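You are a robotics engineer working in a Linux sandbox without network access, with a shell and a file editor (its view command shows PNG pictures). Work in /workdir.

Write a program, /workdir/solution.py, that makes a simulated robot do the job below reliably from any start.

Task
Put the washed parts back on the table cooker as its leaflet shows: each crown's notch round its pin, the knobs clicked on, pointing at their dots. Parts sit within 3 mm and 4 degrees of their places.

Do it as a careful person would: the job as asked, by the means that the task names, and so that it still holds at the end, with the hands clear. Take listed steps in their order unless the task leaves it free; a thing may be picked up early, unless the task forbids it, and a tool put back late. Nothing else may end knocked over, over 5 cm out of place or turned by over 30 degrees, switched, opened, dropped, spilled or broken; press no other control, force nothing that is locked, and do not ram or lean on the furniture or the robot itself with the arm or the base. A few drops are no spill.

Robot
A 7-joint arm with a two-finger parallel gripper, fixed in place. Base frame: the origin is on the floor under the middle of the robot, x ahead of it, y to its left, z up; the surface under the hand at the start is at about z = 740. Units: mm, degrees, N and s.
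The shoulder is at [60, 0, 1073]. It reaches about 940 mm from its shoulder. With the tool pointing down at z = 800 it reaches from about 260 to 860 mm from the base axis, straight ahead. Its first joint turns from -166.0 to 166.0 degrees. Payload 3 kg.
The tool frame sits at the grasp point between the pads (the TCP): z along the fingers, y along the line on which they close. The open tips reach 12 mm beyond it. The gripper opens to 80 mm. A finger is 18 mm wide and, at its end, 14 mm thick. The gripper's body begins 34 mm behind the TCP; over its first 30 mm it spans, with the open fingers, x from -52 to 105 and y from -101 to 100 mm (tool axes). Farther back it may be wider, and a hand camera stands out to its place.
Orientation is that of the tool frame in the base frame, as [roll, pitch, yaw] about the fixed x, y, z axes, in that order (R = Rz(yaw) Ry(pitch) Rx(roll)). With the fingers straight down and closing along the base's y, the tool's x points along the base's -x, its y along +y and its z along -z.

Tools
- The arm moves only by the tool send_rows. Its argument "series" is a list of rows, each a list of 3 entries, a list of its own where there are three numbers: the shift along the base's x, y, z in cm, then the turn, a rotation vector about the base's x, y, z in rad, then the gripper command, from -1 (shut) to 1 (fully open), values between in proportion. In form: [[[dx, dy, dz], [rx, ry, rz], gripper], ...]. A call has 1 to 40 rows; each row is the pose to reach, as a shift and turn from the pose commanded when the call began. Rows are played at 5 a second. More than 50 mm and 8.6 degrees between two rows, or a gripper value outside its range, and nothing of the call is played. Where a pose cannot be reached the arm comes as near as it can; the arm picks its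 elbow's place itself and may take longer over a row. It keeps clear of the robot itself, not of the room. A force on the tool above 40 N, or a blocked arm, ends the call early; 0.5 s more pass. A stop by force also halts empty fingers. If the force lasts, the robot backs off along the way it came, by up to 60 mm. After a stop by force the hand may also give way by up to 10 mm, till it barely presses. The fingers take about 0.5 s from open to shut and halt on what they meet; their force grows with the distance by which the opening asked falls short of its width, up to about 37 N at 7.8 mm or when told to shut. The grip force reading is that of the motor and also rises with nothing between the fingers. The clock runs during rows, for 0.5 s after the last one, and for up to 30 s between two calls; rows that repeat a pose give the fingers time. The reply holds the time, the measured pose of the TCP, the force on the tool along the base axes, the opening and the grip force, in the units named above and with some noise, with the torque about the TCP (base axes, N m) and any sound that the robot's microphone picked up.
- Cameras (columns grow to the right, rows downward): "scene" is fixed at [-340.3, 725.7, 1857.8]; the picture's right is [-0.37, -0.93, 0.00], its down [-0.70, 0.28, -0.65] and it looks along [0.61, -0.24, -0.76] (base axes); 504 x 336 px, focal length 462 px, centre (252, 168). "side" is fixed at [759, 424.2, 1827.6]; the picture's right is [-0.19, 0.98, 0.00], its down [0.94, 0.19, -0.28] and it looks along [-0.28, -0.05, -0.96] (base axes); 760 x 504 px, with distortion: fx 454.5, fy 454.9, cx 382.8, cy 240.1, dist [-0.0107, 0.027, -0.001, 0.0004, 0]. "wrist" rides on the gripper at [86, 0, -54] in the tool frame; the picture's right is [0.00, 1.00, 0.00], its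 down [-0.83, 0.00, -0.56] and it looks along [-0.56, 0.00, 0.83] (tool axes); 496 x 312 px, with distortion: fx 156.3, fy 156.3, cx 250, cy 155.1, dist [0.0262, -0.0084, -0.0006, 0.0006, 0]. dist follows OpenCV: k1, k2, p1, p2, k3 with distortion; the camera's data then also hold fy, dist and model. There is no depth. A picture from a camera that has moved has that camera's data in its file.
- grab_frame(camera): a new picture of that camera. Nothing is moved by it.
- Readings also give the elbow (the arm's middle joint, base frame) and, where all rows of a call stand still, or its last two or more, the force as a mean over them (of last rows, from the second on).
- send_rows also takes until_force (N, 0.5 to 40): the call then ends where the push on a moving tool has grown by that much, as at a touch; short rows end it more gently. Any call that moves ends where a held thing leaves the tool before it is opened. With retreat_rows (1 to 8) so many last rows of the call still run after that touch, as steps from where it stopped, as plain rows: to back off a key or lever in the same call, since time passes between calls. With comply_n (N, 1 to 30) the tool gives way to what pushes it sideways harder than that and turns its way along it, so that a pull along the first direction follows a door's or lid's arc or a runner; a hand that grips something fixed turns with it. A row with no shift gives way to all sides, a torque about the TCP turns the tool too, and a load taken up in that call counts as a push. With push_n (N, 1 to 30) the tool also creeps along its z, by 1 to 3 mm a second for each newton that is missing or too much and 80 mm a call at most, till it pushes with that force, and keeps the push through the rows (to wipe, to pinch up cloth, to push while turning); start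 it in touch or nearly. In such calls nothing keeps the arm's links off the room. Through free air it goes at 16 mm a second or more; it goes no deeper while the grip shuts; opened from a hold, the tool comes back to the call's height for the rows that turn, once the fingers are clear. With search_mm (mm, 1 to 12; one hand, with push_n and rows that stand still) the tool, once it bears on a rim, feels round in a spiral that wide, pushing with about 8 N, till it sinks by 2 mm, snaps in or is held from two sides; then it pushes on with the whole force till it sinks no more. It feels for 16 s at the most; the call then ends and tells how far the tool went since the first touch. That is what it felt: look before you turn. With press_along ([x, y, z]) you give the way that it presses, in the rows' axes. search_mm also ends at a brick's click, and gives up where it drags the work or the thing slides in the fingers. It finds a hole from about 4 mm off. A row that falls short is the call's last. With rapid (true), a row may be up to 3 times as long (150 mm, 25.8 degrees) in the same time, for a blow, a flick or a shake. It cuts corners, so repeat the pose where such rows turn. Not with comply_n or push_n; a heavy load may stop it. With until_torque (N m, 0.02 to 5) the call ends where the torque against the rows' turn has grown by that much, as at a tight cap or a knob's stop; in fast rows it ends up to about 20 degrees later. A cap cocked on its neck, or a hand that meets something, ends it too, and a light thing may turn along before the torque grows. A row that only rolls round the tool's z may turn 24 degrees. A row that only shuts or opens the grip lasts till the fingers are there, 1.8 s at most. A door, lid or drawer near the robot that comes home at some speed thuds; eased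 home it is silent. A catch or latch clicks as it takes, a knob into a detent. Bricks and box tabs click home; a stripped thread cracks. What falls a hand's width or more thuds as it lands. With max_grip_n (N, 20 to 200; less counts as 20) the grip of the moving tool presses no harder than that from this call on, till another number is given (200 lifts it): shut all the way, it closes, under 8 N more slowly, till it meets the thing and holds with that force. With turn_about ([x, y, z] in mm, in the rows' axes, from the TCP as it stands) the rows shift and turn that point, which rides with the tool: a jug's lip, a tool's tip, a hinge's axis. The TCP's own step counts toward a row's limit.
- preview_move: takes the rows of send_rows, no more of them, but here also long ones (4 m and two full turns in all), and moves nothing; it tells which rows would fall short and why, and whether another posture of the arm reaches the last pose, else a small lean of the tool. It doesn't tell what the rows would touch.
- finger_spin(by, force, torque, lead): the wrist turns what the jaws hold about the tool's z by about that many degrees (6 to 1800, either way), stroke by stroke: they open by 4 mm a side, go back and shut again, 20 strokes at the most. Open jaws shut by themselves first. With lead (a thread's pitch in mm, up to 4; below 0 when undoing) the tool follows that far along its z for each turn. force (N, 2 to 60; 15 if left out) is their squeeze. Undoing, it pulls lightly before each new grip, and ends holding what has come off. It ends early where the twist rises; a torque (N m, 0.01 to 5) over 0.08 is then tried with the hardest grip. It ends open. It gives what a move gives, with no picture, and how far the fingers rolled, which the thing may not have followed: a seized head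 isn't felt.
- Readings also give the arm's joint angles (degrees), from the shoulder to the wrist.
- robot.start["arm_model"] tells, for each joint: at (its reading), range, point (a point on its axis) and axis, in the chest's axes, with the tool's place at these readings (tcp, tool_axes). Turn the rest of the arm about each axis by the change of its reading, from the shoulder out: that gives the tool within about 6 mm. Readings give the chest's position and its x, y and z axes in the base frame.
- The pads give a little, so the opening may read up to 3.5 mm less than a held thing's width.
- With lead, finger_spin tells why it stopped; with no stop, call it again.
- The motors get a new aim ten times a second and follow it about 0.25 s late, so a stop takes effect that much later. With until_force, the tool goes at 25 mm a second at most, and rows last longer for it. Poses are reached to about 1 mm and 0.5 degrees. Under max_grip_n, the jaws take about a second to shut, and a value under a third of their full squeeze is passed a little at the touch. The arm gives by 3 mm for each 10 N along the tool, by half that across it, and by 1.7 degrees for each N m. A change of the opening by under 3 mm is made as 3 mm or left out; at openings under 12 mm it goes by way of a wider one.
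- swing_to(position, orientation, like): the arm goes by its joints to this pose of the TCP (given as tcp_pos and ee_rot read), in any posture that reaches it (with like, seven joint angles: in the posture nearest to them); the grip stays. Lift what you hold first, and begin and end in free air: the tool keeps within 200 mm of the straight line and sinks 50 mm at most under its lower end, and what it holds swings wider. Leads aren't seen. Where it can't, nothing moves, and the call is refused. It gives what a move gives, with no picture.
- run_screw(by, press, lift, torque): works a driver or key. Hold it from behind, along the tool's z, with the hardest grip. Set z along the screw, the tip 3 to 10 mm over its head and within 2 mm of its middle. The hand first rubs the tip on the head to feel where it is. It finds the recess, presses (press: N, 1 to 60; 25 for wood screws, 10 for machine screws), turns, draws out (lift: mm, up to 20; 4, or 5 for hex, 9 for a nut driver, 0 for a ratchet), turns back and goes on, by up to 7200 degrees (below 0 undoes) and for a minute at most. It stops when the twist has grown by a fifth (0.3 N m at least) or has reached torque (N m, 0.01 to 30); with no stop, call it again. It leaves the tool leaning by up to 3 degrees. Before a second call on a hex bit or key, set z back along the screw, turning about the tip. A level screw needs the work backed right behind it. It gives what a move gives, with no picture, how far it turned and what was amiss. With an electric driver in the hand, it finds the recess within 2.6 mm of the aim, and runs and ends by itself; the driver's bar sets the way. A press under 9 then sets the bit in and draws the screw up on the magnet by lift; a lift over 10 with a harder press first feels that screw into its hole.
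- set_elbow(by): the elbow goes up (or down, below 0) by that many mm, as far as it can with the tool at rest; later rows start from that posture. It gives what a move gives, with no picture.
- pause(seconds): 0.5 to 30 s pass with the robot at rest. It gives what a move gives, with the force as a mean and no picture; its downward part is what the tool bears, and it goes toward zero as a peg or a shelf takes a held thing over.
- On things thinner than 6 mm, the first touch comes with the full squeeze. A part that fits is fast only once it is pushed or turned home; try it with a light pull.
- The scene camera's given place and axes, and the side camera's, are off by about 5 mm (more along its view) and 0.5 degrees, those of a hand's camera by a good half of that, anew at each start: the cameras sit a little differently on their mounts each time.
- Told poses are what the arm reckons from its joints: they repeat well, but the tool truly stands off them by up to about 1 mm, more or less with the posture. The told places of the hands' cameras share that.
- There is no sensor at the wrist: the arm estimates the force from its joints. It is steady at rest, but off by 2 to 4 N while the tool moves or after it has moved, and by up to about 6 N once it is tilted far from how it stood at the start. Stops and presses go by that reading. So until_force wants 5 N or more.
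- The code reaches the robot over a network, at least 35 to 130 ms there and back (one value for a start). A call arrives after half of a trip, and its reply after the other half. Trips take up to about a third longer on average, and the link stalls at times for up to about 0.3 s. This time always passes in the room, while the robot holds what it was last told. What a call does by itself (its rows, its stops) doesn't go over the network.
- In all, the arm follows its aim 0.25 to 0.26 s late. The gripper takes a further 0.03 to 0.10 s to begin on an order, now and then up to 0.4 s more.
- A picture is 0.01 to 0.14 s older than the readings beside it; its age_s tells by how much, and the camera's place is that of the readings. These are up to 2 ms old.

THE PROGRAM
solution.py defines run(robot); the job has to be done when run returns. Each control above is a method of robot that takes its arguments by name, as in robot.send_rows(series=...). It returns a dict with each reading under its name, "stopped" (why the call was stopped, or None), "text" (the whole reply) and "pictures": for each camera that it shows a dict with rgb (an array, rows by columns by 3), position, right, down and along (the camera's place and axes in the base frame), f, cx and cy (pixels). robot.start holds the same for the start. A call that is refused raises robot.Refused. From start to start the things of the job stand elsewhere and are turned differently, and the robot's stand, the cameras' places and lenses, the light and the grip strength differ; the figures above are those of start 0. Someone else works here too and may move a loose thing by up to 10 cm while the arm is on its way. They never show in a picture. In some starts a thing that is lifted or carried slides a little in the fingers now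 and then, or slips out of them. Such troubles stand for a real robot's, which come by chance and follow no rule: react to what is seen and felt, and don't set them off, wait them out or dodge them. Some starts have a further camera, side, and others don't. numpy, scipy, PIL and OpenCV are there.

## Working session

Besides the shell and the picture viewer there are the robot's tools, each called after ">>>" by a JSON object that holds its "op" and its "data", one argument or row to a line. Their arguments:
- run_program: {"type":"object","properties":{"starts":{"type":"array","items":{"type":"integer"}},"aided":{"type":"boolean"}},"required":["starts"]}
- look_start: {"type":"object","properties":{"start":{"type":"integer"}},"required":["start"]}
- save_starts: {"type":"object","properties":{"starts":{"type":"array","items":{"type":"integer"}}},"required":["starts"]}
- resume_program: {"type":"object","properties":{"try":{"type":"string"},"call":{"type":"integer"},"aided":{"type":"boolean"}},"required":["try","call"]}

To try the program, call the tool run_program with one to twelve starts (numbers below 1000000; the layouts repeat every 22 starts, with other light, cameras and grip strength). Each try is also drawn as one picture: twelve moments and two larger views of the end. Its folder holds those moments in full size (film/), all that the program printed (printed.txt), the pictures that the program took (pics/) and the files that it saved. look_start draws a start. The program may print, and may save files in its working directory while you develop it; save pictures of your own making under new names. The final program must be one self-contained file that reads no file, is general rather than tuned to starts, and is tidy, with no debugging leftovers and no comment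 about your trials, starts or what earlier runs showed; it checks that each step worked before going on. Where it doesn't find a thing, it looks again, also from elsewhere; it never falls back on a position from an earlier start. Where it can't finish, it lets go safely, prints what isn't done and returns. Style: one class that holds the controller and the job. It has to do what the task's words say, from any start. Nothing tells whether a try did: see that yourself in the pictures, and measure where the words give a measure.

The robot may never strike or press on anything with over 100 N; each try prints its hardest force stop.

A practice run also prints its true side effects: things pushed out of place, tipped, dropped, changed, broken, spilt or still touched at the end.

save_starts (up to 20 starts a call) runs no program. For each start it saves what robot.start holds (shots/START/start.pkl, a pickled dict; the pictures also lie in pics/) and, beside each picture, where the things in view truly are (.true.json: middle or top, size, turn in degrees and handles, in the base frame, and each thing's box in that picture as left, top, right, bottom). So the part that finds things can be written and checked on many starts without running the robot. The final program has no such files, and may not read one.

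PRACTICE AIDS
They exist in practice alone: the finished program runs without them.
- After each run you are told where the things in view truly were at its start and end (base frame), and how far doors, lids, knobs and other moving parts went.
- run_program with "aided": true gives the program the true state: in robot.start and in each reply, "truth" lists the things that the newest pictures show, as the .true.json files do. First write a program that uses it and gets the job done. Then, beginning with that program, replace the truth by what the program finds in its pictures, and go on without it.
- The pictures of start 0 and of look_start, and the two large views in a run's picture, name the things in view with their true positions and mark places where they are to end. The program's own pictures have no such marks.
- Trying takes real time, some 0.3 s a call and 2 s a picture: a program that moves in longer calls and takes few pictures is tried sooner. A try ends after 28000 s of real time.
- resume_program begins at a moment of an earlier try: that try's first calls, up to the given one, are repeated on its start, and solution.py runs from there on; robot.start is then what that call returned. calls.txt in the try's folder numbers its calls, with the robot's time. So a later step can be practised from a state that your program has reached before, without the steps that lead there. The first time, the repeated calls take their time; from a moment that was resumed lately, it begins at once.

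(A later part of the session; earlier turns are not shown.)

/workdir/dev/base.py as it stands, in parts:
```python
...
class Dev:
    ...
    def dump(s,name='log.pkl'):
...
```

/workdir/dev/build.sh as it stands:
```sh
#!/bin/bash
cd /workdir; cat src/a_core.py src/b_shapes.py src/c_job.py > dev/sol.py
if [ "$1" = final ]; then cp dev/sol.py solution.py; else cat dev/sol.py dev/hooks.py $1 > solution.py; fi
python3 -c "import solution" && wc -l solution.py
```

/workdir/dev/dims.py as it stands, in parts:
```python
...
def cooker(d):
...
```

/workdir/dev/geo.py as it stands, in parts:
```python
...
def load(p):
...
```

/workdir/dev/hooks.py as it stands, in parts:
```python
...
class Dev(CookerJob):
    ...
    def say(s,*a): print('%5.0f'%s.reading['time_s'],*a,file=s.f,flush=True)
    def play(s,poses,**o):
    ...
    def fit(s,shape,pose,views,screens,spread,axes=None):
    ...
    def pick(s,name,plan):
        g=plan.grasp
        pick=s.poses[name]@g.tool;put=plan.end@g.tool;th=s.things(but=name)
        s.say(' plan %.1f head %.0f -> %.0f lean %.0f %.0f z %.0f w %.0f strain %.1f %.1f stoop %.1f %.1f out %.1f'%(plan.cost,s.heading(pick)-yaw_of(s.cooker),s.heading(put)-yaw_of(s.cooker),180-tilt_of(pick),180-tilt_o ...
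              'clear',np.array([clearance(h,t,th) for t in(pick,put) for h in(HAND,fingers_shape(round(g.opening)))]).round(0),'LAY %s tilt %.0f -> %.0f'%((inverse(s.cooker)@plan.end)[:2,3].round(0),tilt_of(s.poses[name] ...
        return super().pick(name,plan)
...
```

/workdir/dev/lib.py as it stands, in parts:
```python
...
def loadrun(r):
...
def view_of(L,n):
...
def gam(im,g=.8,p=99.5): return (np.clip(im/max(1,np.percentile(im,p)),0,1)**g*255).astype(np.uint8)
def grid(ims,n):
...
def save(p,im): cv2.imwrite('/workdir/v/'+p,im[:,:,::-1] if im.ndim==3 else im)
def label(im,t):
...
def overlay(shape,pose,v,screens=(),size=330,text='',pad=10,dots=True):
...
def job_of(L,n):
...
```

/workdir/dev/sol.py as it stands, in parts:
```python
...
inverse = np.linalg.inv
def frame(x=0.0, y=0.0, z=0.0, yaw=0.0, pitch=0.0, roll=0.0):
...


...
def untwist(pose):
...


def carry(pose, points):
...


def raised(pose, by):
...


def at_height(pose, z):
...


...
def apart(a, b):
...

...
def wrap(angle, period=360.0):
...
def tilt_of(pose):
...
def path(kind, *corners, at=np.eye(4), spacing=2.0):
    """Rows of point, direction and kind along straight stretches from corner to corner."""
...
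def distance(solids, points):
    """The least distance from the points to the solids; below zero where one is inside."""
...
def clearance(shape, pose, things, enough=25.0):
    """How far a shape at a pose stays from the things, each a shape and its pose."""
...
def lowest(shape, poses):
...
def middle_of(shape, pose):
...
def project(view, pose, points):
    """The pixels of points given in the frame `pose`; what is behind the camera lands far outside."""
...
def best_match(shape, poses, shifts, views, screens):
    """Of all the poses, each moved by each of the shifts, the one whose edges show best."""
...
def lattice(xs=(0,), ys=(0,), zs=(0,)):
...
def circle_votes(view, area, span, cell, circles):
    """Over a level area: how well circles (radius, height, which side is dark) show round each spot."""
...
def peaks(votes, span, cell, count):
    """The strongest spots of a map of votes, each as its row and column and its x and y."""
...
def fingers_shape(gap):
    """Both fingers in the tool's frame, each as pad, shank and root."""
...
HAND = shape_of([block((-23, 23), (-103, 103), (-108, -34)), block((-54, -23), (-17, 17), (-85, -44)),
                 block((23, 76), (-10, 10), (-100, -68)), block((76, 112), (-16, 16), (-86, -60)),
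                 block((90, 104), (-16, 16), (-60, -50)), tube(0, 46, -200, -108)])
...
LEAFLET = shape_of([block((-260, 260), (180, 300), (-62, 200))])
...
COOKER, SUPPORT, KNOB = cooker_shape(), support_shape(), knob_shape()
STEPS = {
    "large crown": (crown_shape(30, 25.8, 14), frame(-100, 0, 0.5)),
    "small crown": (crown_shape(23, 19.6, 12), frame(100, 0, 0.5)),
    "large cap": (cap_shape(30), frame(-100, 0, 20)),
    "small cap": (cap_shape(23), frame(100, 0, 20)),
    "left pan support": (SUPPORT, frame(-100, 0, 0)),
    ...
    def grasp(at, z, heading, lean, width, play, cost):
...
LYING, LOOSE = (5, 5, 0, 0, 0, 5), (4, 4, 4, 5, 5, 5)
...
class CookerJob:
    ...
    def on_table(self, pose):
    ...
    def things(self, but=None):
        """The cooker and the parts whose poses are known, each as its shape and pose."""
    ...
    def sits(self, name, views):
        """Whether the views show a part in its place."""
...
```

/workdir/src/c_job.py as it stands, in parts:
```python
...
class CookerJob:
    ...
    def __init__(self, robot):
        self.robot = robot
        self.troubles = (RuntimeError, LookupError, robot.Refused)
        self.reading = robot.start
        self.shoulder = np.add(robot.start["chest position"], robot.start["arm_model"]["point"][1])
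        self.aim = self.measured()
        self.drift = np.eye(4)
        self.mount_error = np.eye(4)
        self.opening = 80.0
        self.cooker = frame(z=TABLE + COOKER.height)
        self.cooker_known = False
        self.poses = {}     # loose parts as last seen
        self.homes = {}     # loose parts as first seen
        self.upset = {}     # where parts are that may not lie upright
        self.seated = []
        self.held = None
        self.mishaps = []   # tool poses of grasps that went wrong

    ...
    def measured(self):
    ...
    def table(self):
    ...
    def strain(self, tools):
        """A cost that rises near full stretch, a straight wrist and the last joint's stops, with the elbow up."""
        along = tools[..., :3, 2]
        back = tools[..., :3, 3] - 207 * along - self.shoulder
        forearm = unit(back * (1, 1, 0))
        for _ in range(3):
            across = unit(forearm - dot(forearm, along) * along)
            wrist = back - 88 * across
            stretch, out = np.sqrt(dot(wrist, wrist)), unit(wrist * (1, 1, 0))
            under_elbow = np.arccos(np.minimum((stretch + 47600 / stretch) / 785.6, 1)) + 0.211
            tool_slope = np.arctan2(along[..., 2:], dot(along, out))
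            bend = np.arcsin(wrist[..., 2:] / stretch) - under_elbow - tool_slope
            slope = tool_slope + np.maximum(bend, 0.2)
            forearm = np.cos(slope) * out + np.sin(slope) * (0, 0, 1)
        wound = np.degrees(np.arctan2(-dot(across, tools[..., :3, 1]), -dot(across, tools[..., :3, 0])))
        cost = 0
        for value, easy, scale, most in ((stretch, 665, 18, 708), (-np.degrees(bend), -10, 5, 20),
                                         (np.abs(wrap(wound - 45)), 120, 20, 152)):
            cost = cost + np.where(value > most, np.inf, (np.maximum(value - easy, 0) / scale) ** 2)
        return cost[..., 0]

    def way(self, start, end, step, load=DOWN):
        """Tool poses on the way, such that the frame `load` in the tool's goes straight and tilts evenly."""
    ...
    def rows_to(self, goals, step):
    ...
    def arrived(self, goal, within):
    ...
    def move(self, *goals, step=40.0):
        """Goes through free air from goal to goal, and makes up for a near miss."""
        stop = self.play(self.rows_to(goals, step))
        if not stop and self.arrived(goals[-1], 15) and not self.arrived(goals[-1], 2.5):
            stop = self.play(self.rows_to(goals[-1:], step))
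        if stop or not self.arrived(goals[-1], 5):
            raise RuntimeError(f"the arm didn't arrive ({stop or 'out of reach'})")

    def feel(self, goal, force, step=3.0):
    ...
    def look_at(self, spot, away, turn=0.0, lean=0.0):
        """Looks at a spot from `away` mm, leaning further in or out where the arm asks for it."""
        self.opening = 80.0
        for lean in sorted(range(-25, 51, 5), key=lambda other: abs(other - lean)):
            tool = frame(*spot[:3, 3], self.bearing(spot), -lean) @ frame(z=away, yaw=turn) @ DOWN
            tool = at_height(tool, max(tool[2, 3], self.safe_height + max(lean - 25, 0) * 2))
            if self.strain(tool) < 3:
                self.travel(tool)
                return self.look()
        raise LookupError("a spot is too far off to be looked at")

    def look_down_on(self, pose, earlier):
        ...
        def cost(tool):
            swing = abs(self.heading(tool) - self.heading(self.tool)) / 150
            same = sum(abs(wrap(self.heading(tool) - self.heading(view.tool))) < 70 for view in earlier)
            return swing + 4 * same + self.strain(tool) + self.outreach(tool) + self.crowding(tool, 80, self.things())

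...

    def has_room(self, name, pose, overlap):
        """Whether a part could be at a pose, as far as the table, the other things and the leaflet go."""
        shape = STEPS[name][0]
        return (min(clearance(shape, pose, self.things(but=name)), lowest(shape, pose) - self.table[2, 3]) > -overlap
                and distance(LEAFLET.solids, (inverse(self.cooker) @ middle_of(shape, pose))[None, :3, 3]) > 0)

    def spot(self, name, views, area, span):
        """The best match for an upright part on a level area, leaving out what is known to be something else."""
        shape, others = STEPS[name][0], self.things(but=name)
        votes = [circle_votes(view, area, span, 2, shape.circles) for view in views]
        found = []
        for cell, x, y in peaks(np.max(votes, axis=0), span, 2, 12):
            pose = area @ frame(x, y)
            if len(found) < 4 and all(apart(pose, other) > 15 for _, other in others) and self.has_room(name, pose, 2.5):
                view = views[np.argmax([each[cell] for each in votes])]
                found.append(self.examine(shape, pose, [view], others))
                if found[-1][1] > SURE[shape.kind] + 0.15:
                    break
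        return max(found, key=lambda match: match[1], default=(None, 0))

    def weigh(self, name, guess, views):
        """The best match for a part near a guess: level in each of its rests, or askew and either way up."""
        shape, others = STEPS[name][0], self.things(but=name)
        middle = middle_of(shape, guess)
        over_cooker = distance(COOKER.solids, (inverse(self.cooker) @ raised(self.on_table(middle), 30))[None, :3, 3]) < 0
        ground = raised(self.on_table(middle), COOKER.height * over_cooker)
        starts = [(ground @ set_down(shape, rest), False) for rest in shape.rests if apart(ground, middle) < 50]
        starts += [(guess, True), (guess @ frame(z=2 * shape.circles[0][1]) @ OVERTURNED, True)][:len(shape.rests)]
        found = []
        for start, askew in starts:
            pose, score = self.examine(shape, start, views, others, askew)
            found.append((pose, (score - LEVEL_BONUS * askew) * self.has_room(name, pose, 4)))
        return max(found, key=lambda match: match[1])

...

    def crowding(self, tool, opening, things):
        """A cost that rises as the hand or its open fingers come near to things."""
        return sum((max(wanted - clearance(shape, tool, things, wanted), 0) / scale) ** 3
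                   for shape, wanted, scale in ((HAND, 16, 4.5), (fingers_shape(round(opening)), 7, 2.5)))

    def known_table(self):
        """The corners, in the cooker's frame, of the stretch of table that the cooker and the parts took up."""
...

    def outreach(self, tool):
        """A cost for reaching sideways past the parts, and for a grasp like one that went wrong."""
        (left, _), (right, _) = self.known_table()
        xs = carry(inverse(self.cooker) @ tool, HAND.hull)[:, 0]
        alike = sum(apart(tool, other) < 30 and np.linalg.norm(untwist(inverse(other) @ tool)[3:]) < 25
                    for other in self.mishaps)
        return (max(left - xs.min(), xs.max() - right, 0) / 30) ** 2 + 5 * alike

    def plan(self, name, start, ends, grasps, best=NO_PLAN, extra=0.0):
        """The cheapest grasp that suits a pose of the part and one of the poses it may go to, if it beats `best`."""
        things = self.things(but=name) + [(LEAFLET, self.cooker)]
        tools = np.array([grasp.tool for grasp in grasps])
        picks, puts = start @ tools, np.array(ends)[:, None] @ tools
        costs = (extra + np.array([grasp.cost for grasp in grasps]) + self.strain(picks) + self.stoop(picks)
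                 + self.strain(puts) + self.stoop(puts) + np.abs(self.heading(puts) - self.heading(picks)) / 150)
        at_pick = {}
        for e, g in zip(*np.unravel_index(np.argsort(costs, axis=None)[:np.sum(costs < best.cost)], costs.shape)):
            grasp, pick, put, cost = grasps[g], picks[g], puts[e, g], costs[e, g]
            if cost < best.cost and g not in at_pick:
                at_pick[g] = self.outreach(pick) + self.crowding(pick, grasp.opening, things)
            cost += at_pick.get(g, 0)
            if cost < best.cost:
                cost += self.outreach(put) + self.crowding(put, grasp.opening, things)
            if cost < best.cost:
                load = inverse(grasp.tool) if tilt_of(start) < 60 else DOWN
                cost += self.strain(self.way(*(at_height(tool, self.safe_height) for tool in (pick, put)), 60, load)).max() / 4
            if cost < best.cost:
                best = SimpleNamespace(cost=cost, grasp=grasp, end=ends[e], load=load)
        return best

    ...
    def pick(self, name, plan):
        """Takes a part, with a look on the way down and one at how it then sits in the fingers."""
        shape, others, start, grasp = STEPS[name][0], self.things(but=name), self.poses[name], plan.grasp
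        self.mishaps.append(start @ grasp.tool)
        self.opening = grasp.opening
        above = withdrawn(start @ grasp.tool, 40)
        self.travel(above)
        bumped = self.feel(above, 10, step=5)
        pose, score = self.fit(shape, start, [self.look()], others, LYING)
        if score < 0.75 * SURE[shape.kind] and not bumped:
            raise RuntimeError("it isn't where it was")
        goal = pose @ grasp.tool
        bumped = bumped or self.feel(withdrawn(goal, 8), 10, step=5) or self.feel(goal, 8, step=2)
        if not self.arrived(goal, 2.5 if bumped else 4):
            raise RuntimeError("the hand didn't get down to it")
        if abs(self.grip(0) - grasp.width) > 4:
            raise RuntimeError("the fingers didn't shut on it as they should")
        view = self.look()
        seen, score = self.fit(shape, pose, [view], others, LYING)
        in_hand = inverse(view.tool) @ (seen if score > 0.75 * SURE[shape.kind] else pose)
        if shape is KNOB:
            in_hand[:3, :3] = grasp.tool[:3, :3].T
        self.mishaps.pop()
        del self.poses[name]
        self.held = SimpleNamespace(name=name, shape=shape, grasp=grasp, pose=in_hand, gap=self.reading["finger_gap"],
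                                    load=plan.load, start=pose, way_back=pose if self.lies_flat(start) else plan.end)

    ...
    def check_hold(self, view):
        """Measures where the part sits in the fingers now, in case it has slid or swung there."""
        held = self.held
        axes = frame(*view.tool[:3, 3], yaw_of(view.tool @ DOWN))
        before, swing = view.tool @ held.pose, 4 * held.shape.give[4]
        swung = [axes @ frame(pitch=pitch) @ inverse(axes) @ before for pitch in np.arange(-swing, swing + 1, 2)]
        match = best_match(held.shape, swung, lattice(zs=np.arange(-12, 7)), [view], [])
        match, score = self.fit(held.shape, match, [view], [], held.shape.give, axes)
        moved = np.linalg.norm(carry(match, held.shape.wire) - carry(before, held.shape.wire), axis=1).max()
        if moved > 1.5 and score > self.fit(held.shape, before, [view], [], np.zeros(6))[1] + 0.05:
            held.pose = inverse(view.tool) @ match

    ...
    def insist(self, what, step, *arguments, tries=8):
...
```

```bash
cd /workdir; cat > /tmp/a.py <<'E'
exec(open('/workdir/dev/lib.py').read())
L=loadrun('runs/024_start15');J=job_of(L,30);name='large cap';shape=STEPS[name][0]
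print(J.seated,list(J.poses))
views=[view_of(L,n) for n in (30,31)]
area=J.on_table(frame(450,303));span=(210,210)
heights = np.r_[0:25:6, COOKER.height + np.arange(0, 50, 6)]
votes = np.array([sum(circle_votes(view, raised(area, z), span, 3, shape.circles) for view in views) for z in heights])
for cell,x,y in peaks(votes.max(0),span,3,8): print(450+x,303+y,heights[votes.argmax(0)[cell]],votes.max(0)[cell])
place=J.cooker@STEPS[name][1];oth=J.things(but=name)
ims=[]
for ns in ((30,31),(30,),(31,),(33,),(32,33,34)):
    vs=[view_of(L,n) for n in ns]
    p,s=J.fit(shape,place,vs,oth,LYING);print(ns,'in place',s,untwist(inverse(place)@p))
    ims.append(overlay(shape,p,vs[0],oth,text=str(ns)))
for ns in ((15,16),(15,),(16,)):
    vs=[view_of(L,n) for n in ns]
    p,s=J.fit(shape,place,vs,oth,LYING);print(ns,'bare',s,untwist(inverse(place)@p),J.sits(name,vs));ims.append(overlay(shape,p,vs[0],oth,text=str(ns)))
save('a.png',grid(ims,4))
E
python3 /tmp/a.py
```

```text
['large crown', 'small crown'] ['left pan support', 'right pan support', 'coffee pot ring', 'small cap', 'left knob', 'right knob']
594 318 24 0.8420765567570925
450 444 62 0.676910188049078
447 480 12 0.6739350738935173
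435 411 68 0.5876647792756557
549 300 62 0.5596743999049067
555 282 80 0.5530590023845434
312 144 0 0.4790930876042694
273 483 104 0.4359650229453109
(30, 31) in place 0.5050437574480767 [-0.13  0.08 -0.    0.   -0.    0.  ]
(30,) in place 0.535502457980795 [-0.14  0.14 -0.    0.   -0.    0.  ]
(31,) in place 0.4679305452543731 [-0.05 -0.04 -0.    0.   -0.    0.  ]
(33,) in place 0.5998294829749741 [-0.85 -1.01 -0.    0.    0.    0.01]
(32, 33, 34) in place 0.5951530588507493 [-0.87 -1.06 -0.    0.    0.    0.01]
(15, 16) bare 0.18304293020799203 [-0.46  0.34  0.   -0.    0.   -0.  ] False
(15,) bare 0.2116964703305682 [-0.41  0.29  0.   -0.    0.   -0.  ] False
(16,) bare 0.20519531443570282 [ 1.38  1.98  0.    0.   -0.   -0.  ] False
```

View /workdir/v/a.png

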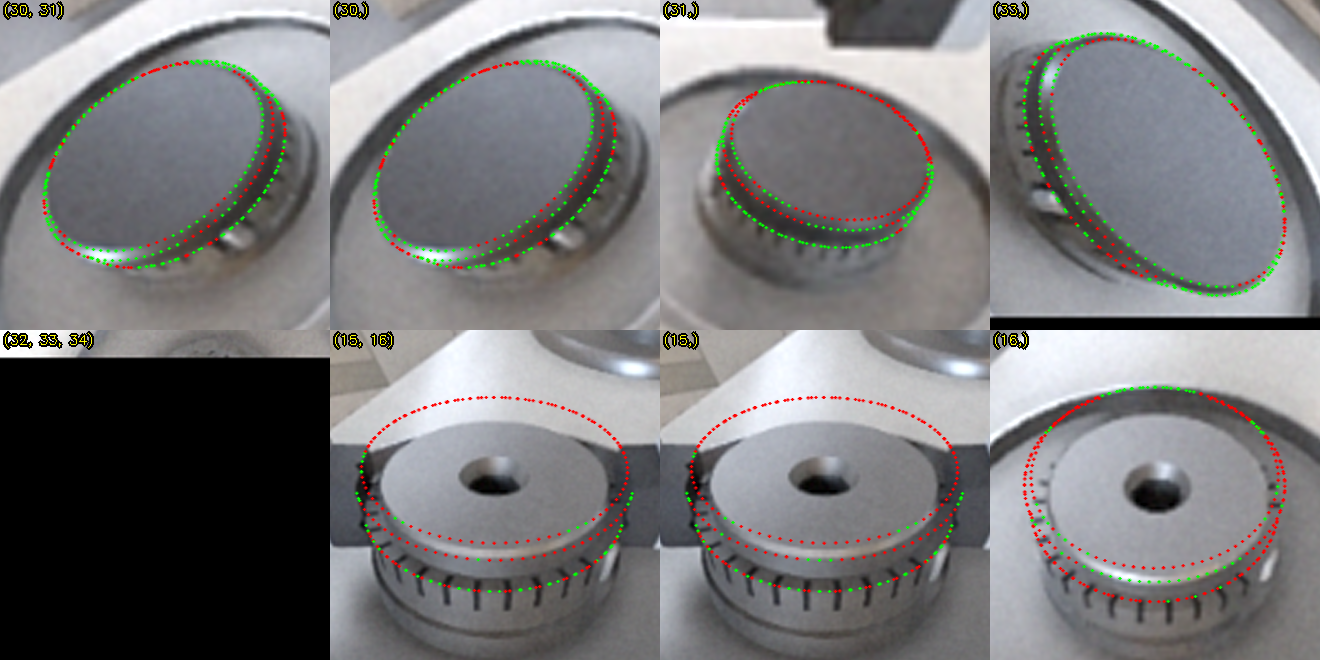

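```bash
cd /workdir; python3 - <<'E'
s=open('src/c_job.py').read()
def rep(a,b):
    global s
    assert s.count(a)==1,(s.count(a),a)
    s=s.replace(a,b)
rep('''"""A cost that rises near full stretch, a straight wrist and the last joint's stops, with the elbow up."""''',
    '''"""A cost that rises near the elbow's stops, a straight wrist and the last joint's stops, with the elbow up."""''')
rep('''in ((stretch, 665, 18, 708), (-np.degrees(bend), -10, 5, 20),
                                         (np.abs(wrap(wound - 45)), 120, 20, 152)):''',
'''in ((stretch, 665, 18, 708), (-stretch, -250, 15, -210),
                                         (-np.degrees(bend), -10, 5, 20), (np.abs(wrap(wound - 45)), 120, 20, 152)):''')
rep('''        if stop or not self.arrived(goals[-1], 5):
            raise''','''        if stop or not self.arrived(goals[-1], 5):
            self.mishaps.append(goals[-1])
            raise''')
rep("# tool poses of grasps that went wrong","# tool poses that weren't reached, or at which a grasp went wrong")
rep("if self.strain(tool) < 3:","if self.strain(tool) + self.shyness(tool) < 3:")
rep('''            return swing + 4 * same + self.strain(tool) + self.outreach(tool) + self.crowding(tool, 80, self.things())''',
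'''            strain = max(self.strain(tool), self.strain(at_height(tool, self.safe_height)))
            return swing + 4 * same + strain + self.bother(tool, 80, self.things())''')
rep('''    def crowding(self, tool, opening, things):
        """A cost that rises as the hand or its open fingers come near to things."""
        return sum((max(wanted - clearance(shape, tool, things, wanted), 0) / scale) ** 3
                   for shape, wanted, scale in ((HAND, 16, 4.5), (fingers_shape(round(opening)), 7, 2.5)))
''','''    def shyness(self, tool):
        """A cost for a pose like one at which something went wrong."""
        return 5 * sum(apart(self.on_table(tool), self.on_table(other)) < 30
                       and np.linalg.norm(untwist(inverse(other) @ tool)[3:]) < 25 for other in self.mishaps)
''')
rep('''    def outreach(self, tool):
        """A cost for reaching sideways past the parts, and for a grasp like one that went wrong."""
        (left, _), (right, _) = self.known_table()
        xs = carry(inverse(self.cooker) @ tool, HAND.hull)[:, 0]
        alike = sum(apart(tool, other) < 30 and np.linalg.norm(untwist(inverse(other) @ tool)[3:]) < 25
                    for other in self.mishaps)
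        return (max(left - xs.min(), xs.max() - right, 0) / 30) ** 2 + 5 * alike
''','''    def bother(self, tool, opening, things):
        """A cost that rises as the hand or its open fingers come near to things, or reach sideways past the parts."""
        (left, _), (right, _) = self.known_table()
        xs = carry(inverse(self.cooker) @ tool, HAND.hull)[:, 0]
        crowding = sum((max(wanted - clearance(shape, tool, things, wanted), 0) / scale) ** 3
                       for shape, wanted, scale in ((HAND, 16, 4.5), (fingers_shape(round(opening)), 7, 2.5)))
        return crowding + (max(left - xs.min(), xs.max() - right, 0) / 30) ** 2 + self.shyness(tool)
''')
rep("self.outreach(pick) + self.crowding(pick, grasp.opening, things)","self.bother(pick, grasp.opening, things)")
rep("self.outreach(put) + self.crowding(put, grasp.opening, things)","self.bother(put, grasp.opening, things)")
# mishap bookkeeping in pick: move() may append too
rep('''        self.mishaps.append(start @ grasp.tool)
        self.opening''','''        self.mishaps.append(start @ grasp.tool)
        self.opening''')
rep('''        swung = [axes @ frame(pitch=pitch) @ inverse(axes) @ before for pitch in np.arange(-swing, swing + 1, 2)]
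        match = best_match(held.shape, swung, lattice(zs=np.arange(-12, 7)), [view], [])
''','''        swung = [axes @ frame(pitch=pitch) @ inverse(axes) @ before for pitch in np.arange(-swing, swing + 1, 2)]
        match = best_match(held.shape, swung, lattice(zs=np.arange(-12, 7)), [view], [])
        if held.shape.kind == "ring":
            match = best_match(held.shape, [match @ frame(yaw=yaw) for yaw in range(-14, 15, 2)], lattice(), [view], [])
''')
rep('''    def has_room(self, name, pose, overlap):
        """Whether a part could be at a pose, as far as the table, the other things and the leaflet go."""
        shape = STEPS[name][0]
        return (min(clearance(shape, pose, self.things(but=name)), lowest(shape, pose) - self.table[2, 3]) > -overlap
                and distance(LEAFLET.solids, (inverse(self.cooker) @ middle_of(shape, pose))[None, :3, 3]) > 0)
''','''    def could_lie(self, name, pose, slack):
        """Whether a part could lie at a pose: touching the table or a thing, not sunk into one, and not by the leaflet."""
        shape = STEPS[name][0]
        gap = min(clearance(shape, pose, self.things(but=name)), lowest(shape, pose) - self.table[2, 3])
        return abs(gap) < slack and distance(LEAFLET.solids, (inverse(self.cooker) @ middle_of(shape, pose))[None, :3, 3]) > 0
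''')
s=s.replace("self.has_room(","self.could_lie(")
rep('''        starts += [(guess, True),''','''        place = self.cooker @ STEPS[name][1]
        starts += [(place, False)] if apart(place, guess) < 30 else []
        starts += [(guess, True),''')
open('src/c_job.py','w').write(s)
h=open('dev/hooks.py').read()
h=h.replace("s.outreach(pick)","s.bother(pick,g.opening,th)")
open('dev/hooks.py','w').write(h)
E
cat > dev/x_drop.py <<'E'
class X(Dev):
    "drops parts on purpose along the carry and logs the truth"
    FIRST=None;TUMBLE=.25
    def __init__(s,r):
        super().__init__(r);s.rng=np.random.default_rng(int(abs(r.start['tcp_pos'][0]*1000+r.start['tcp_pos'][1]*77))+SEED);s.done=set();s.drops=[];s.seating=False
    def seat(s,name,end):
        s.seating=name not in s.done and name in s.victims
        try: return super().seat(name,end)
        finally: s.seating=False
    def move(s,*goals,**o):
        if not(s.held and s.seating and len(goals)==3): return super().move(*goals,**o)
        name=s.held.name;s.done.add(name);s.seating=False
        poses=s.rows_to(goals,30);inv=inverse(s.cooker)
        over=[k for k,p in enumerate(poses) if distance(COOKER.solids,(inv@at_height(p@s.held.pose,780))[None,:3,3])<25]
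        k=int(s.rng.integers(over[0],len(poses)))
        tail=poses[k+1:k+4];tail+=[poses[-1]]*(3-len(tail));poses=poses[:k+1]
        if s.rng.random()<s.TUMBLE:
            g=raised(poses[-1],30)@frame(pitch=s.rng.choice([-1,1])*s.rng.uniform(15,30));poses+=list(s.way(poses[-1],g,20));tail=[g]*3
        if len(poses)>36: s.play(poses[:-20]);poses=poses[-20:]
        start,rows=s.tool,[]
        for j,pose in enumerate(poses+tail):
            turn=Rotation.from_matrix(pose[:3,:3]@start[:3,:3].T).as_rotvec()
            rows.append([((pose-start)[:3,3]/10).tolist(),turn.tolist(),-1 if j<len(poses) else (s.held.gap+7)/40-1])
        s.reading=s.robot.send_rows(series=rows);s.aim=s.measured();s.opening=s.held.gap+7
        held,s.held=s.held,None
        s.play([raised(s.tool,15)]*3);s.held=held
        s.say('  DROPPED',name,'row',k,(inv@poses[-1]@held.pose)[:3,3].round(0));s.drops.append(dict(name=name,n=len(s.log),at=poses[-1]@held.pose,tool=s.tool,start=held.start))
        raise RuntimeError('dropped on purpose')
    def truth_of(s,name,near):
        TN={'large crown':'large burner crown','small crown':'small burner crown','large cap':'large burner cap','small cap':'small burner cap','left pan support':'pan support','right pan support':'pan support','coffee pot ring':'coffee pot ring','left knob':'cooker knob','right knob':'cooker knob'}
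        for c in s.log[:s.drops[-1]['n']-1:-1]:
            T=c['truth'];T=(T['things'] if isinstance(T,dict) else T) or []
            T=[t for t in T if t['name']==TN[name] and all(np.linalg.norm(middle_of(sh,p)[:3,3]-t['centre'])>6 for sh,p in s.things(but=name) if sh is STEPS[name][0])]
            if T: return min(T,key=lambda t:np.linalg.norm(t['centre']-near[:3,3]))
    def leads(s,name):
        if s.drops and s.drops[-1]['name']==name:
            for k,l in enumerate(super().leads(name)):
                yield l
                return
        else: yield from super().leads(name)
    def locate(s,name):
        d=s.drops[-1] if s.drops and s.drops[-1]['name']==name else None
        if not d or 'truth' in d: return super().locate(name)
        d['near']=s.upset.get(name);d['far']=[len(s.log),len(s.log)+1]
        try: super().locate(name);p=d['found']=s.poses[name]
        except RuntimeError: p=None
        t=d['truth']=s.truth_of(name,d['at'])
        ok=p is not None and t and np.linalg.norm(middle_of(STEPS[name][0],p)[:3,3]-t['centre'])<6 and abs(tilt_of(p)-t['tilt'])<8
        s.say('  VERDICT',name,'OK' if ok else 'WRONG' if p is not None else 'MISSED',t and ((inverse(s.cooker)@frame(*t['centre']))[:3,3].round(0),t['tilt']))
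        d['close']=[d['far'][1]+k for k in(1,2,3)]
        if not ok:
            if t and t['centre'][2]>700:
                d['close']=[s.look_at(frame(*t['centre']),110,side).n for side in(130,45,-40)]
            s.poses.pop(name,None);raise KeyboardInterrupt
    def run(s):
        names=list(STEPS);i0=int(s.rng.integers(0,7));s.victims=names[i0:] if s.FIRST is None else s.FIRST
        s.insist('cooker',s.prepare,tries=2)
        for name in names:
            try: ok=s.insist(name,s.fit_part,name,tries=3)
            except KeyboardInterrupt: ok=False
            s.say('  RESULT',name,ok,'(dropped)' if name in s.done else '')
            pickle.dump(s.drops,open('drops.pkl','wb'))
            if not ok and STEPS[name][0].kind in('crown','support'): break
SEED=0
E
dev/build.sh dev/x_drop.py
```

```text
1423 solution.py
```

>>> {"op": "run_program", "data": {
  "starts": [100,101,102,103,104,105],
  "aided": true
}}

```text
start 100: the program ran to its end; ended at 335 s after 153 calls; force stops 0; side effects: none; picture: runs/026_start100/film.png
truly, at the start (base frame, mm): large burner crown middle [254.0, 640.0, 752.0], turned 48.0 degrees; large burner cap middle [525.0, 236.0, 745.0], turned -49.0 degrees; pan support middle [400.0, 704.0, 762.0], turned 20.0 degrees; small burner crown middle [444.0, 307.0, 752.0], turned -56.0 degrees; small burner cap middle [280.0, 449.0, 745.0], turned 172.0 degrees; pan support middle [788.0, 224.0, 762.0], turned -52.0 degrees; coffee pot ring middle [703.0, 91.0, 746.0], turned 126.0 degrees; cooker knob middle [313.0, 518.0, 752.0], turned -70.0 degrees; cooker knob middle [648.0, 167.0, 752.0], turned -47.0 degrees; table cooker middle [577.0, 443.0, 780.0], turned -45.0 degrees
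truly, at the end (base frame, mm): large burner crown middle [517.0, 525.0, 815.0], turned -44.0 degrees; large burner cap middle [517.0, 525.0, 827.0], turned -49.0 degrees; pan support middle [518.0, 524.0, 824.0], turned 45.0 degrees; small burner crown middle [659.0, 383.0, 815.0], turned -45.0 degrees; small burner cap middle [660.0, 384.0, 827.0], turned 172.0 degrees; pan support middle [763.0, 271.0, 796.0], turned -35.0 degrees; coffee pot ring middle [703.0, 91.0, 746.0], turned 126.0 degrees; cooker knob middle [313.0, 518.0, 752.0], turned -70.0 degrees; cooker knob middle [648.0, 167.0, 752.0], turned -47.0 degrees; table cooker middle [577.0, 443.0, 780.0], turned -45.0 degrees; cooker leaflet middle [871.0, 568.0, 873.0], turned -44.0 degrees; red scrap tray middle [988.0, -23.0, 752.0], turned -45.0 degrees; scaled cartridge middle [1111.0, 43.0, 776.0], turned -45.0 degrees
right pan support: dropped on purpose

start 101: the program ran to its end; ended at 879 s after 348 calls; force stops 0; side effects: none; picture: runs/026_start101/film.png
truly, at the start (base frame, mm): large burner crown middle [203.0, 553.0, 752.0], turned 24.0 degrees; large burner cap middle [349.0, 151.0, 745.0], turned 145.0 degrees; pan support middle [327.0, 728.0, 762.0], turned -142.0 degrees; small burner crown middle [283.0, 258.0, 752.0], turned -74.0 degrees; small burner cap middle [146.0, 360.0, 745.0], turned -84.0 degrees; pan support middle [706.0, 221.0, 762.0], turned 47.0 degrees; coffee pot ring middle [538.0, 24.0, 746.0], turned 10.0 degrees; cooker knob middle [225.0, 322.0, 752.0], turned -73.0 degrees; cooker knob middle [455.0, 108.0, 752.0], turned -76.0 degrees; table cooker middle [436.0, 372.0, 780.0], turned -45.0 degrees
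truly, at the end (base frame, mm): large burner crown middle [376.0, 454.0, 815.0], turned -44.0 degrees; large burner cap middle [376.0, 453.0, 827.0], turned 144.0 degrees; pan support middle [376.0, 454.0, 824.0], turned -135.0 degrees; small burner crown middle [518.0, 312.0, 815.0], turned -45.0 degrees; small burner cap middle [518.0, 312.0, 827.0], turned -84.0 degrees; pan support middle [517.0, 312.0, 824.0], turned 45.0 degrees; coffee pot ring middle [518.0, 312.0, 846.0], turned 75.0 degrees; cooker knob middle [332.0, 332.0, 814.0], turned -45.0 degrees; cooker knob middle [395.0, 268.0, 815.0], turned -44.0 degrees; table cooker middle [436.0, 372.0, 780.0], turned -45.0 degrees; cooker leaflet middle [618.0, 566.0, 873.0], turned -49.0 degrees
coffee pot ring: dropped on purpose
left knob: dropped on purpose
right knob: dropped on purpose

start 102: the program ran to its end; ended at 1146 s after 432 calls; force stops 0; side effects: none; picture: runs/026_start102/film.png
truly, at the start (base frame, mm): large burner crown middle [140.0, 545.0, 752.0], turned -152.0 degrees; large burner cap middle [448.0, 264.0, 745.0], turned 136.0 degrees; pan support middle [395.0, 771.0, 762.0], turned 42.0 degrees; small burner crown middle [418.0, 342.0, 752.0], turned -40.0 degrees; small burner cap middle [280.0, 453.0, 745.0], turned -20.0 degrees; pan support middle [800.0, 302.0, 762.0], turned -31.0 degrees; coffee pot ring middle [662.0, 172.0, 746.0], turned -21.0 degrees; cooker knob middle [365.0, 381.0, 752.0], turned 18.0 degrees; cooker knob middle [545.0, 206.0, 752.0], turned -45.0 degrees; drain stopper middle [65.0, 673.0, 752.0], turned 135.0 degrees; glass peg middle [132.0, 733.0, 801.0], turned 135.0 degrees
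truly, at the end (base frame, mm): large burner crown middle [482.0, 560.0, 815.0], turned -45.0 degrees; large burner cap middle [482.0, 560.0, 827.0], turned 85.0 degrees; pan support middle [482.0, 558.0, 824.0], turned 45.0 degrees; small burner crown middle [624.0, 419.0, 815.0], turned -45.0 degrees; small burner cap middle [624.0, 419.0, 827.0], turned 155.0 degrees; pan support middle [623.0, 419.0, 824.0], turned -45.0 degrees; coffee pot ring middle [624.0, 419.0, 846.0], turned -45.0 degrees; cooker knob middle [344.0, 320.0, 752.0], turned 139.0 degrees; cooker knob middle [503.0, 364.0, 822.0], turned -37.0 degrees; table cooker middle [542.0, 478.0, 780.0], turned -45.0 degrees; cooker leaflet middle [758.0, 625.0, 873.0], turned -45.0 degrees
large crown: dropped on purpose
small crown: dropped on purpose
large cap: dropped on purpose
large cap: it slipped in the fingers
small cap: dropped on purpose
left pan support: dropped on purpose
right pan support: dropped on purpose
coffee pot ring: dropped on purpose
left knob: dropped on purpose
right knob: dropped on purpose

start 103: the program ran to its end; ended at 414 s after 157 calls; force stops 0; side effects: none; picture: runs/026_start103/film.png
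truly, at the start (base frame, mm): large burner crown middle [147.0, 517.0, 752.0], turned 122.0 degrees; large burner cap middle [452.0, 153.0, 745.0], turned -171.0 degrees; pan support middle [408.0, 728.0, 762.0], turned 52.0 degrees; small burner crown middle [358.0, 233.0, 752.0], turned -76.0 degrees; small burner cap middle [198.0, 404.0, 745.0], turned 129.0 degrees; pan support middle [758.0, 195.0, 762.0], turned -42.0 degrees; coffee pot ring middle [618.0, 79.0, 746.0], turned -43.0 degrees; cooker knob middle [243.0, 447.0, 752.0], turned 59.0 degrees; cooker knob middle [521.0, 35.0, 752.0], turned -42.0 degrees; table cooker middle [506.0, 372.0, 780.0], turned -45.0 degrees
truly, at the end (base frame, mm): large burner crown middle [447.0, 454.0, 815.0], turned -45.0 degrees; large burner cap middle [443.0, 452.0, 830.0], turned -170.0 degrees; pan support middle [407.0, 577.0, 799.0], turned 39.0 degrees; small burner crown middle [588.0, 312.0, 815.0], turned -45.0 degrees; small burner cap middle [260.0, 375.0, 745.0], turned -20.0 degrees; pan support middle [758.0, 195.0, 762.0], turned -42.0 degrees; coffee pot ring middle [618.0, 79.0, 746.0], turned -43.0 degrees; cooker knob middle [243.0, 447.0, 752.0], turned 59.0 degrees; cooker knob middle [521.0, 35.0, 752.0], turned -42.0 degrees; table cooker middle [506.0, 372.0, 780.0], turned -45.0 degrees; divider middle [223.0, 754.0, 800.0], turned -45.0 degrees; divider middle [191.0, 722.0, 800.0], turned -45.0 degrees; glass peg middle [161.0, 691.0, 801.0], turned 135.0 degrees; glass peg middle [129.0, 659.0, 801.0], turned 135.0 degrees; peg block middle [161.0, 691.0, 753.0], turned -45.0 degrees; glass peg middle [97.0, 627.0, 801.0], turned 135.0 degrees
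large cap: dropped on purpose
small cap: dropped on purpose
left pan support: dropped on purpose

start 104: the program ran to its end; ended at 994 s after 399 calls; force stops 0; side effects: hob knob0 on the floor; picture: runs/026_start104/film.png
truly, at the start (base frame, mm): large burner crown middle [254.0, 611.0, 752.0], turned -29.0 degrees; large burner cap middle [495.0, 312.0, 745.0], turned -72.0 degrees; pan support middle [360.0, 754.0, 762.0], turned -58.0 degrees; small burner crown middle [384.0, 434.0, 752.0], turned 102.0 degrees; small burner cap middle [263.0, 467.0, 745.0], turned 95.0 degrees; pan support middle [852.0, 338.0, 762.0], turned 173.0 degrees; coffee pot ring middle [692.0, 181.0, 746.0], turned 20.0 degrees; cooker knob middle [327.0, 513.0, 752.0], turned 66.0 degrees; cooker knob middle [581.0, 252.0, 752.0], turned -99.0 degrees; drain stopper middle [100.0, 709.0, 752.0], turned 135.0 degrees; glass peg middle [168.0, 769.0, 801.0], turned 135.0 degrees
truly, at the end (base frame, mm): large burner crown middle [518.0, 595.0, 815.0], turned -45.0 degrees; large burner cap middle [518.0, 596.0, 827.0], turned -28.0 degrees; pan support middle [518.0, 596.0, 824.0], turned -45.0 degrees; small burner crown middle [659.0, 453.0, 815.0], turned -45.0 degrees; small burner cap middle [659.0, 453.0, 827.0], turned 93.0 degrees; pan support middle [659.0, 454.0, 824.0], turned 135.0 degrees; coffee pot ring middle [660.0, 454.0, 846.0], turned 75.0 degrees; cooker knob middle [-601.0, 358.0, 12.0], turned 34.0 degrees; cooker knob middle [537.0, 409.0, 815.0], turned -46.0 degrees; table cooker middle [577.0, 513.0, 780.0], turned -45.0 degrees; cooker leaflet middle [795.0, 728.0, 873.0], turned -47.0 degrees
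large cap: dropped on purpose
large cap: it slipped in the fingers
small cap: dropped on purpose
left pan support: dropped on purpose
right pan support: dropped on purpose
coffee pot ring: dropped on purpose
left knob: dropped on purpose
right knob: dropped on purpose

start 105: the program ran to its end; ended at 283 s after 131 calls; force stops 0; side effects: none; picture: runs/026_start105/film.png
truly, at the start (base frame, mm): large burner crown middle [267.0, 609.0, 752.0], turned -102.0 degrees; large burner cap middle [561.0, 161.0, 745.0], turned -111.0 degrees; pan support middle [408.0, 737.0, 762.0], turned -146.0 degrees; small burner crown middle [474.0, 282.0, 752.0], turned -126.0 degrees; small burner cap middle [276.0, 462.0, 745.0], turned -140.0 degrees; pan support middle [863.0, 274.0, 762.0], turned 126.0 degrees; coffee pot ring middle [695.0, 65.0, 746.0], turned 47.0 degrees; cooker knob middle [400.0, 322.0, 752.0], turned -156.0 degrees; cooker knob middle [740.0, 216.0, 752.0], turned -156.0 degrees; drain stopper middle [100.0, 638.0, 752.0], turned 135.0 degrees; glass peg middle [168.0, 698.0, 801.0], turned 135.0 degrees; glass peg middle [199.0, 730.0, 801.0], turned 135.0 degrees; table cooker middle [577.0, 443.0, 780.0], turned -45.0 degrees
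truly, at the end (base frame, mm): large burner crown middle [518.0, 524.0, 815.0], turned -45.0 degrees; large burner cap middle [518.0, 524.0, 827.0], turned -111.0 degrees; pan support middle [526.0, 638.0, 801.0], turned -113.0 degrees; small burner crown middle [659.0, 383.0, 815.0], turned -45.0 degrees; small burner cap middle [659.0, 383.0, 827.0], turned -140.0 degrees; pan support middle [863.0, 274.0, 762.0], turned 126.0 degrees; coffee pot ring middle [695.0, 65.0, 746.0], turned 47.0 degrees; cooker knob middle [400.0, 322.0, 752.0], turned -156.0 degrees; cooker knob middle [740.0, 216.0, 752.0], turned -156.0 degrees; table cooker middle [577.0, 443.0, 780.0], turned -45.0 degrees; cooker leaflet middle [833.0, 618.0, 873.0], turned -45.0 degrees; divider middle [294.0, 824.0, 800.0], turned -45.0 degrees; divider middle [262.0, 792.0, 800.0], turned -45.0 degrees; glass peg middle [231.0, 762.0, 801.0], turned 135.0 degrees; glass peg middle [199.0, 730.0, 801.0], turned 135.0 degrees; peg block middle [231.0, 762.0, 753.0], turned -45.0 degrees
left pan support: dropped on purpose
```

```bash
cd /workdir; for r in runs/026_*; do echo $r; grep "DROPPED\|VERDICT\|RESULT.*\(False\|dropped\)\|!!\|NOARR" $r/trace.txt | grep -v purpose| cut -c1-200; done
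```

```text
runs/026_start100
  275   DROPPED right pan support row 10 [176.  -8.  60.]
  320   VERDICT right pan support MISSED (array([254.,  -7.,  -7.]), 31)
  335   RESULT right pan support False (dropped)
runs/026_start101
  440   DROPPED coffee pot ring row 13 [173. -62.  68.]
  475   VERDICT coffee pot ring OK (array([258., -64., -57.]), 0)
  523   RESULT coffee pot ring True (dropped)
  586   DROPPED left knob row 25 [ -59. -129.   37.]
  640   VERDICT left knob OK (array([ -59., -131.,   17.]), 24)
  728   RESULT left knob True (dropped)
  782   DROPPED right knob row 14 [  45. -118.   32.]
  866   VERDICT right knob MISSED (array([  47., -117.,   12.]), 0)
  879   RESULT right knob False (dropped)
runs/026_start102
   76   DROPPED large crown row 13 [-166.  -72.   25.]
  100   VERDICT large crown OK (array([-165.,  -68.,   11.]), 0)
  170   RESULT large crown True (dropped)
  200   DROPPED small crown row 10 [ 77. -50.  36.]
  224   VERDICT small crown OK (array([ 81., -43.,  12.]), 2)
  290   RESULT small crown True (dropped)
  311   DROPPED large cap row 14 [-100.   -0.   45.]
  361   VERDICT large cap OK (array([-97.,  -6.,  27.]), 12)
  388 !! it slipped in the fingers
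  510   RESULT large cap True (dropped)
  530   DROPPED small cap row 13 [ 33. -55.  45.]
  574   VERDICT small cap OK (array([ 39., -50.,   8.]), 10)
  649   RESULT small cap True (dropped)
  671   DROPPED left pan support row 14 [-100.   -0.   60.]
  705   VERDICT left pan support OK (array([-99.,  -2.,  21.]), 0)
  729   RESULT left pan support True (dropped)
  752   DROPPED right pan support row 16 [100.  -0.  25.]
  784   VERDICT right pan support OK (array([99., -1., 21.]), 0)
  807   RESULT right pan support True (dropped)
  830   DROPPED coffee pot ring row 15 [100.  -0.  68.]
  866   VERDICT coffee pot ring OK (array([99., -0., 43.]), 0)
  894   RESULT coffee pot ring True (dropped)
  940   DROPPED left knob row 7 [ -53. -168.   37.]
 1024   VERDICT left knob MISSED (array([ -29., -268.,  -51.]), 125)
 1036   RESULT left knob False (dropped)
 1056   DROPPED right knob row 10 [  45. -118.   37.]
 1106   VERDICT right knob WRONG (array([  52., -124.,   19.]), 38)
 1146   RESULT right knob False (dropped)
runs/026_start103
  164   DROPPED large cap row 18 [-100.   -4.   76.]
  229   VERDICT large cap MISSED (array([-101.,   -4.,   28.]), 8)
  241   RESULT large cap False (dropped)
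  259   DROPPED small cap row 8 [-146. -149.   45.]
  308   VERDICT small cap WRONG (array([-178., -186.,  -57.]), 180)
  329   RESULT small cap False (dropped)
  352   DROPPED left pan support row 9 [-221.   73.   74.]
  396   VERDICT left pan support MISSED (array([-214.,   61.,   -3.]), 35)
  414   RESULT left pan support False (dropped)
runs/026_start104
  151   DROPPED large cap row 8 [  11. -129.   45.]
  179   VERDICT large cap OK (array([   4., -120.,    5.]), 0)
  230 !! it slipped in the fingers
  297   RESULT large cap True (dropped)
  319   DROPPED small cap row 20 [100.   0.  45.]
  365   VERDICT small cap OK (array([101.,  -1.,  25.]), 0)
  377   RESULT small cap True (dropped)
  401   DROPPED left pan support row 16 [-87. -13.  44.]
  434   VERDICT left pan support OK (array([-82., -17.,  27.]), 4)
  506   RESULT left pan support True (dropped)
  530   DROPPED right pan support row 12 [149.  12.  60.]
  561   VERDICT right pan support OK (array([141.,  10.,  27.]), 4)
  624   RESULT right pan support True (dropped)
  647   DROPPED coffee pot ring row 12 [178. -61.  68.]
  681   VERDICT coffee pot ring OK (array([256., -64., -56.]), 0)
  731   RESULT coffee pot ring True (dropped)
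  788   DROPPED left knob row 12 [-114. -164.   68.]
  841   VERDICT left knob MISSED (array([-722., -960., -790.]), 125)
  841   RESULT left knob False (dropped)
  895   DROPPED right knob row 13 [  45. -118.   32.]
  982   VERDICT right knob MISSED (array([  46., -119.,   13.]), 0)
  994   RESULT right knob False (dropped)
runs/026_start105
  223   DROPPED left pan support row 10 [-201.   33.   60.]
  269   VERDICT left pan support MISSED (array([-173.,   87.,   -2.]), 37)
  282   RESULT left pan support False (dropped)
```

```bash
cd /workdir; cat >> dev/lib.py <<'E'
def drops_of(pattern):
    out=[]
    for r in sorted(glob.glob('/workdir/runs/'+pattern)):
        if not os.path.exists(r+'/drops.pkl'): continue
        L=loadrun(r)
        for d in pickle.load(open(r+'/drops.pkl','rb')):
            if d.get('truth') and d['truth']['centre'][2]>700: out.append(SimpleNamespace(**d,L=L,run=r.split('/')[-1]))
    return out
def crop(v,centre,r,size=260,text=''):
    px=project(v,frame(*centre),lattice((-r,r),(-r,r),(-r/2,r/2)));lo=px.min(0);hi=px.max(0);c=project(v,frame(*centre),np.zeros((1,3)))[0];s=size/min((hi-lo).max(),300)
    M=np.array([[s,0,size/2-s*c[0]],[0,s,size/2-s*c[1]]])
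    return label(gam(np.maximum(cv2.warpAffine(v.rgb,M,(size,size),flags=cv2.INTER_CUBIC),0))[::-1,::-1],text)
E
cat > /tmp/a.py <<'E'
exec(open('/workdir/dev/lib.py').read())
ims=[]
for k,d in enumerate(drops_of('026_*')):
    t=d.truth;ok='found' in vars(d) and abs(tilt_of(d.found)-t['tilt'])<8
    print(k,d.run,d.name,t['centre'],t['tilt'],ok,d.far,d.close)
    if not ok:
        for n in d.far+d.close: ims.append(crop(view_of(d.L,n),t['centre'],STEPS[d.name][0].radius*1.2+8,200,'%d %s %d'%(k,d.name[-7:],n)))
save('a.png',grid(ims,10))
E
python3 /tmp/a.py
```

```text
0 026_start100 right pan support [763.0, 271.0, 796.0] 31 False [51, 52] [54, 55, 56]
1 026_start101 coffee pot ring [582.0, 155.0, 746.0] 0 True [77, 78] [79, 80, 81]
2 026_start101 left knob [311.0, 333.0, 820.0] 24 True [94, 95] [96, 97, 98]
3 026_start101 right knob [395.0, 268.0, 815.0] 0 False [112, 113] [118, 119, 120]
4 026_start102 large crown [389.0, 557.0, 814.0] 0 True [13, 14] [15, 16, 17]
5 026_start102 small crown [581.0, 401.0, 815.0] 2 True [33, 34] [35, 36, 37]
6 026_start102 large cap [481.0, 553.0, 830.0] 12 True [51, 52] [53, 54, 55]
7 026_start102 small cap [546.0, 426.0, 811.0] 10 True [75, 76] [77, 78, 79]
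8 026_start102 left pan support [482.0, 558.0, 824.0] 0 True [93, 94] [95, 96, 97]
9 026_start102 right pan support [623.0, 419.0, 824.0] 0 True [103, 104] [105, 106, 107]
10 026_start102 coffee pot ring [624.0, 419.0, 846.0] 0 True [113, 114] [115, 116, 117]
11 026_start102 left knob [344.0, 320.0, 752.0] 125 False [126, 127] [133, 134, 135]
12 026_start102 right knob [503.0, 364.0, 822.0] 38 False [139, 140] [144, 145, 146]
13 026_start103 large cap [443.0, 452.0, 830.0] 8 False [30, 31] [36, 37, 38]
14 026_start103 small cap [260.0, 375.0, 745.0] 180 False [42, 43] [47, 48, 49]
15 026_start103 left pan support [407.0, 577.0, 799.0] 35 False [53, 54] [56, 57, 58]
16 026_start104 large cap [506.0, 438.0, 807.0] 0 True [28, 29] [30, 31, 32]
17 026_start104 small cap [659.0, 453.0, 827.0] 0 True [53, 54] [55, 56, 57]
18 026_start104 left pan support [518.0, 572.0, 829.0] 4 True [63, 64] [65, 66, 67]
19 026_start104 right pan support [695.0, 433.0, 829.0] 4 True [80, 81] [82, 83, 84]
20 026_start104 coffee pot ring [724.0, 299.0, 746.0] 0 True [97, 98] [99, 100, 101]
21 026_start104 right knob [537.0, 409.0, 815.0] 0 False [124, 125] [131, 132, 133]
22 026_start105 left pan support [526.0, 638.0, 801.0] 37 False [43, 44] [46, 47, 48]
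```

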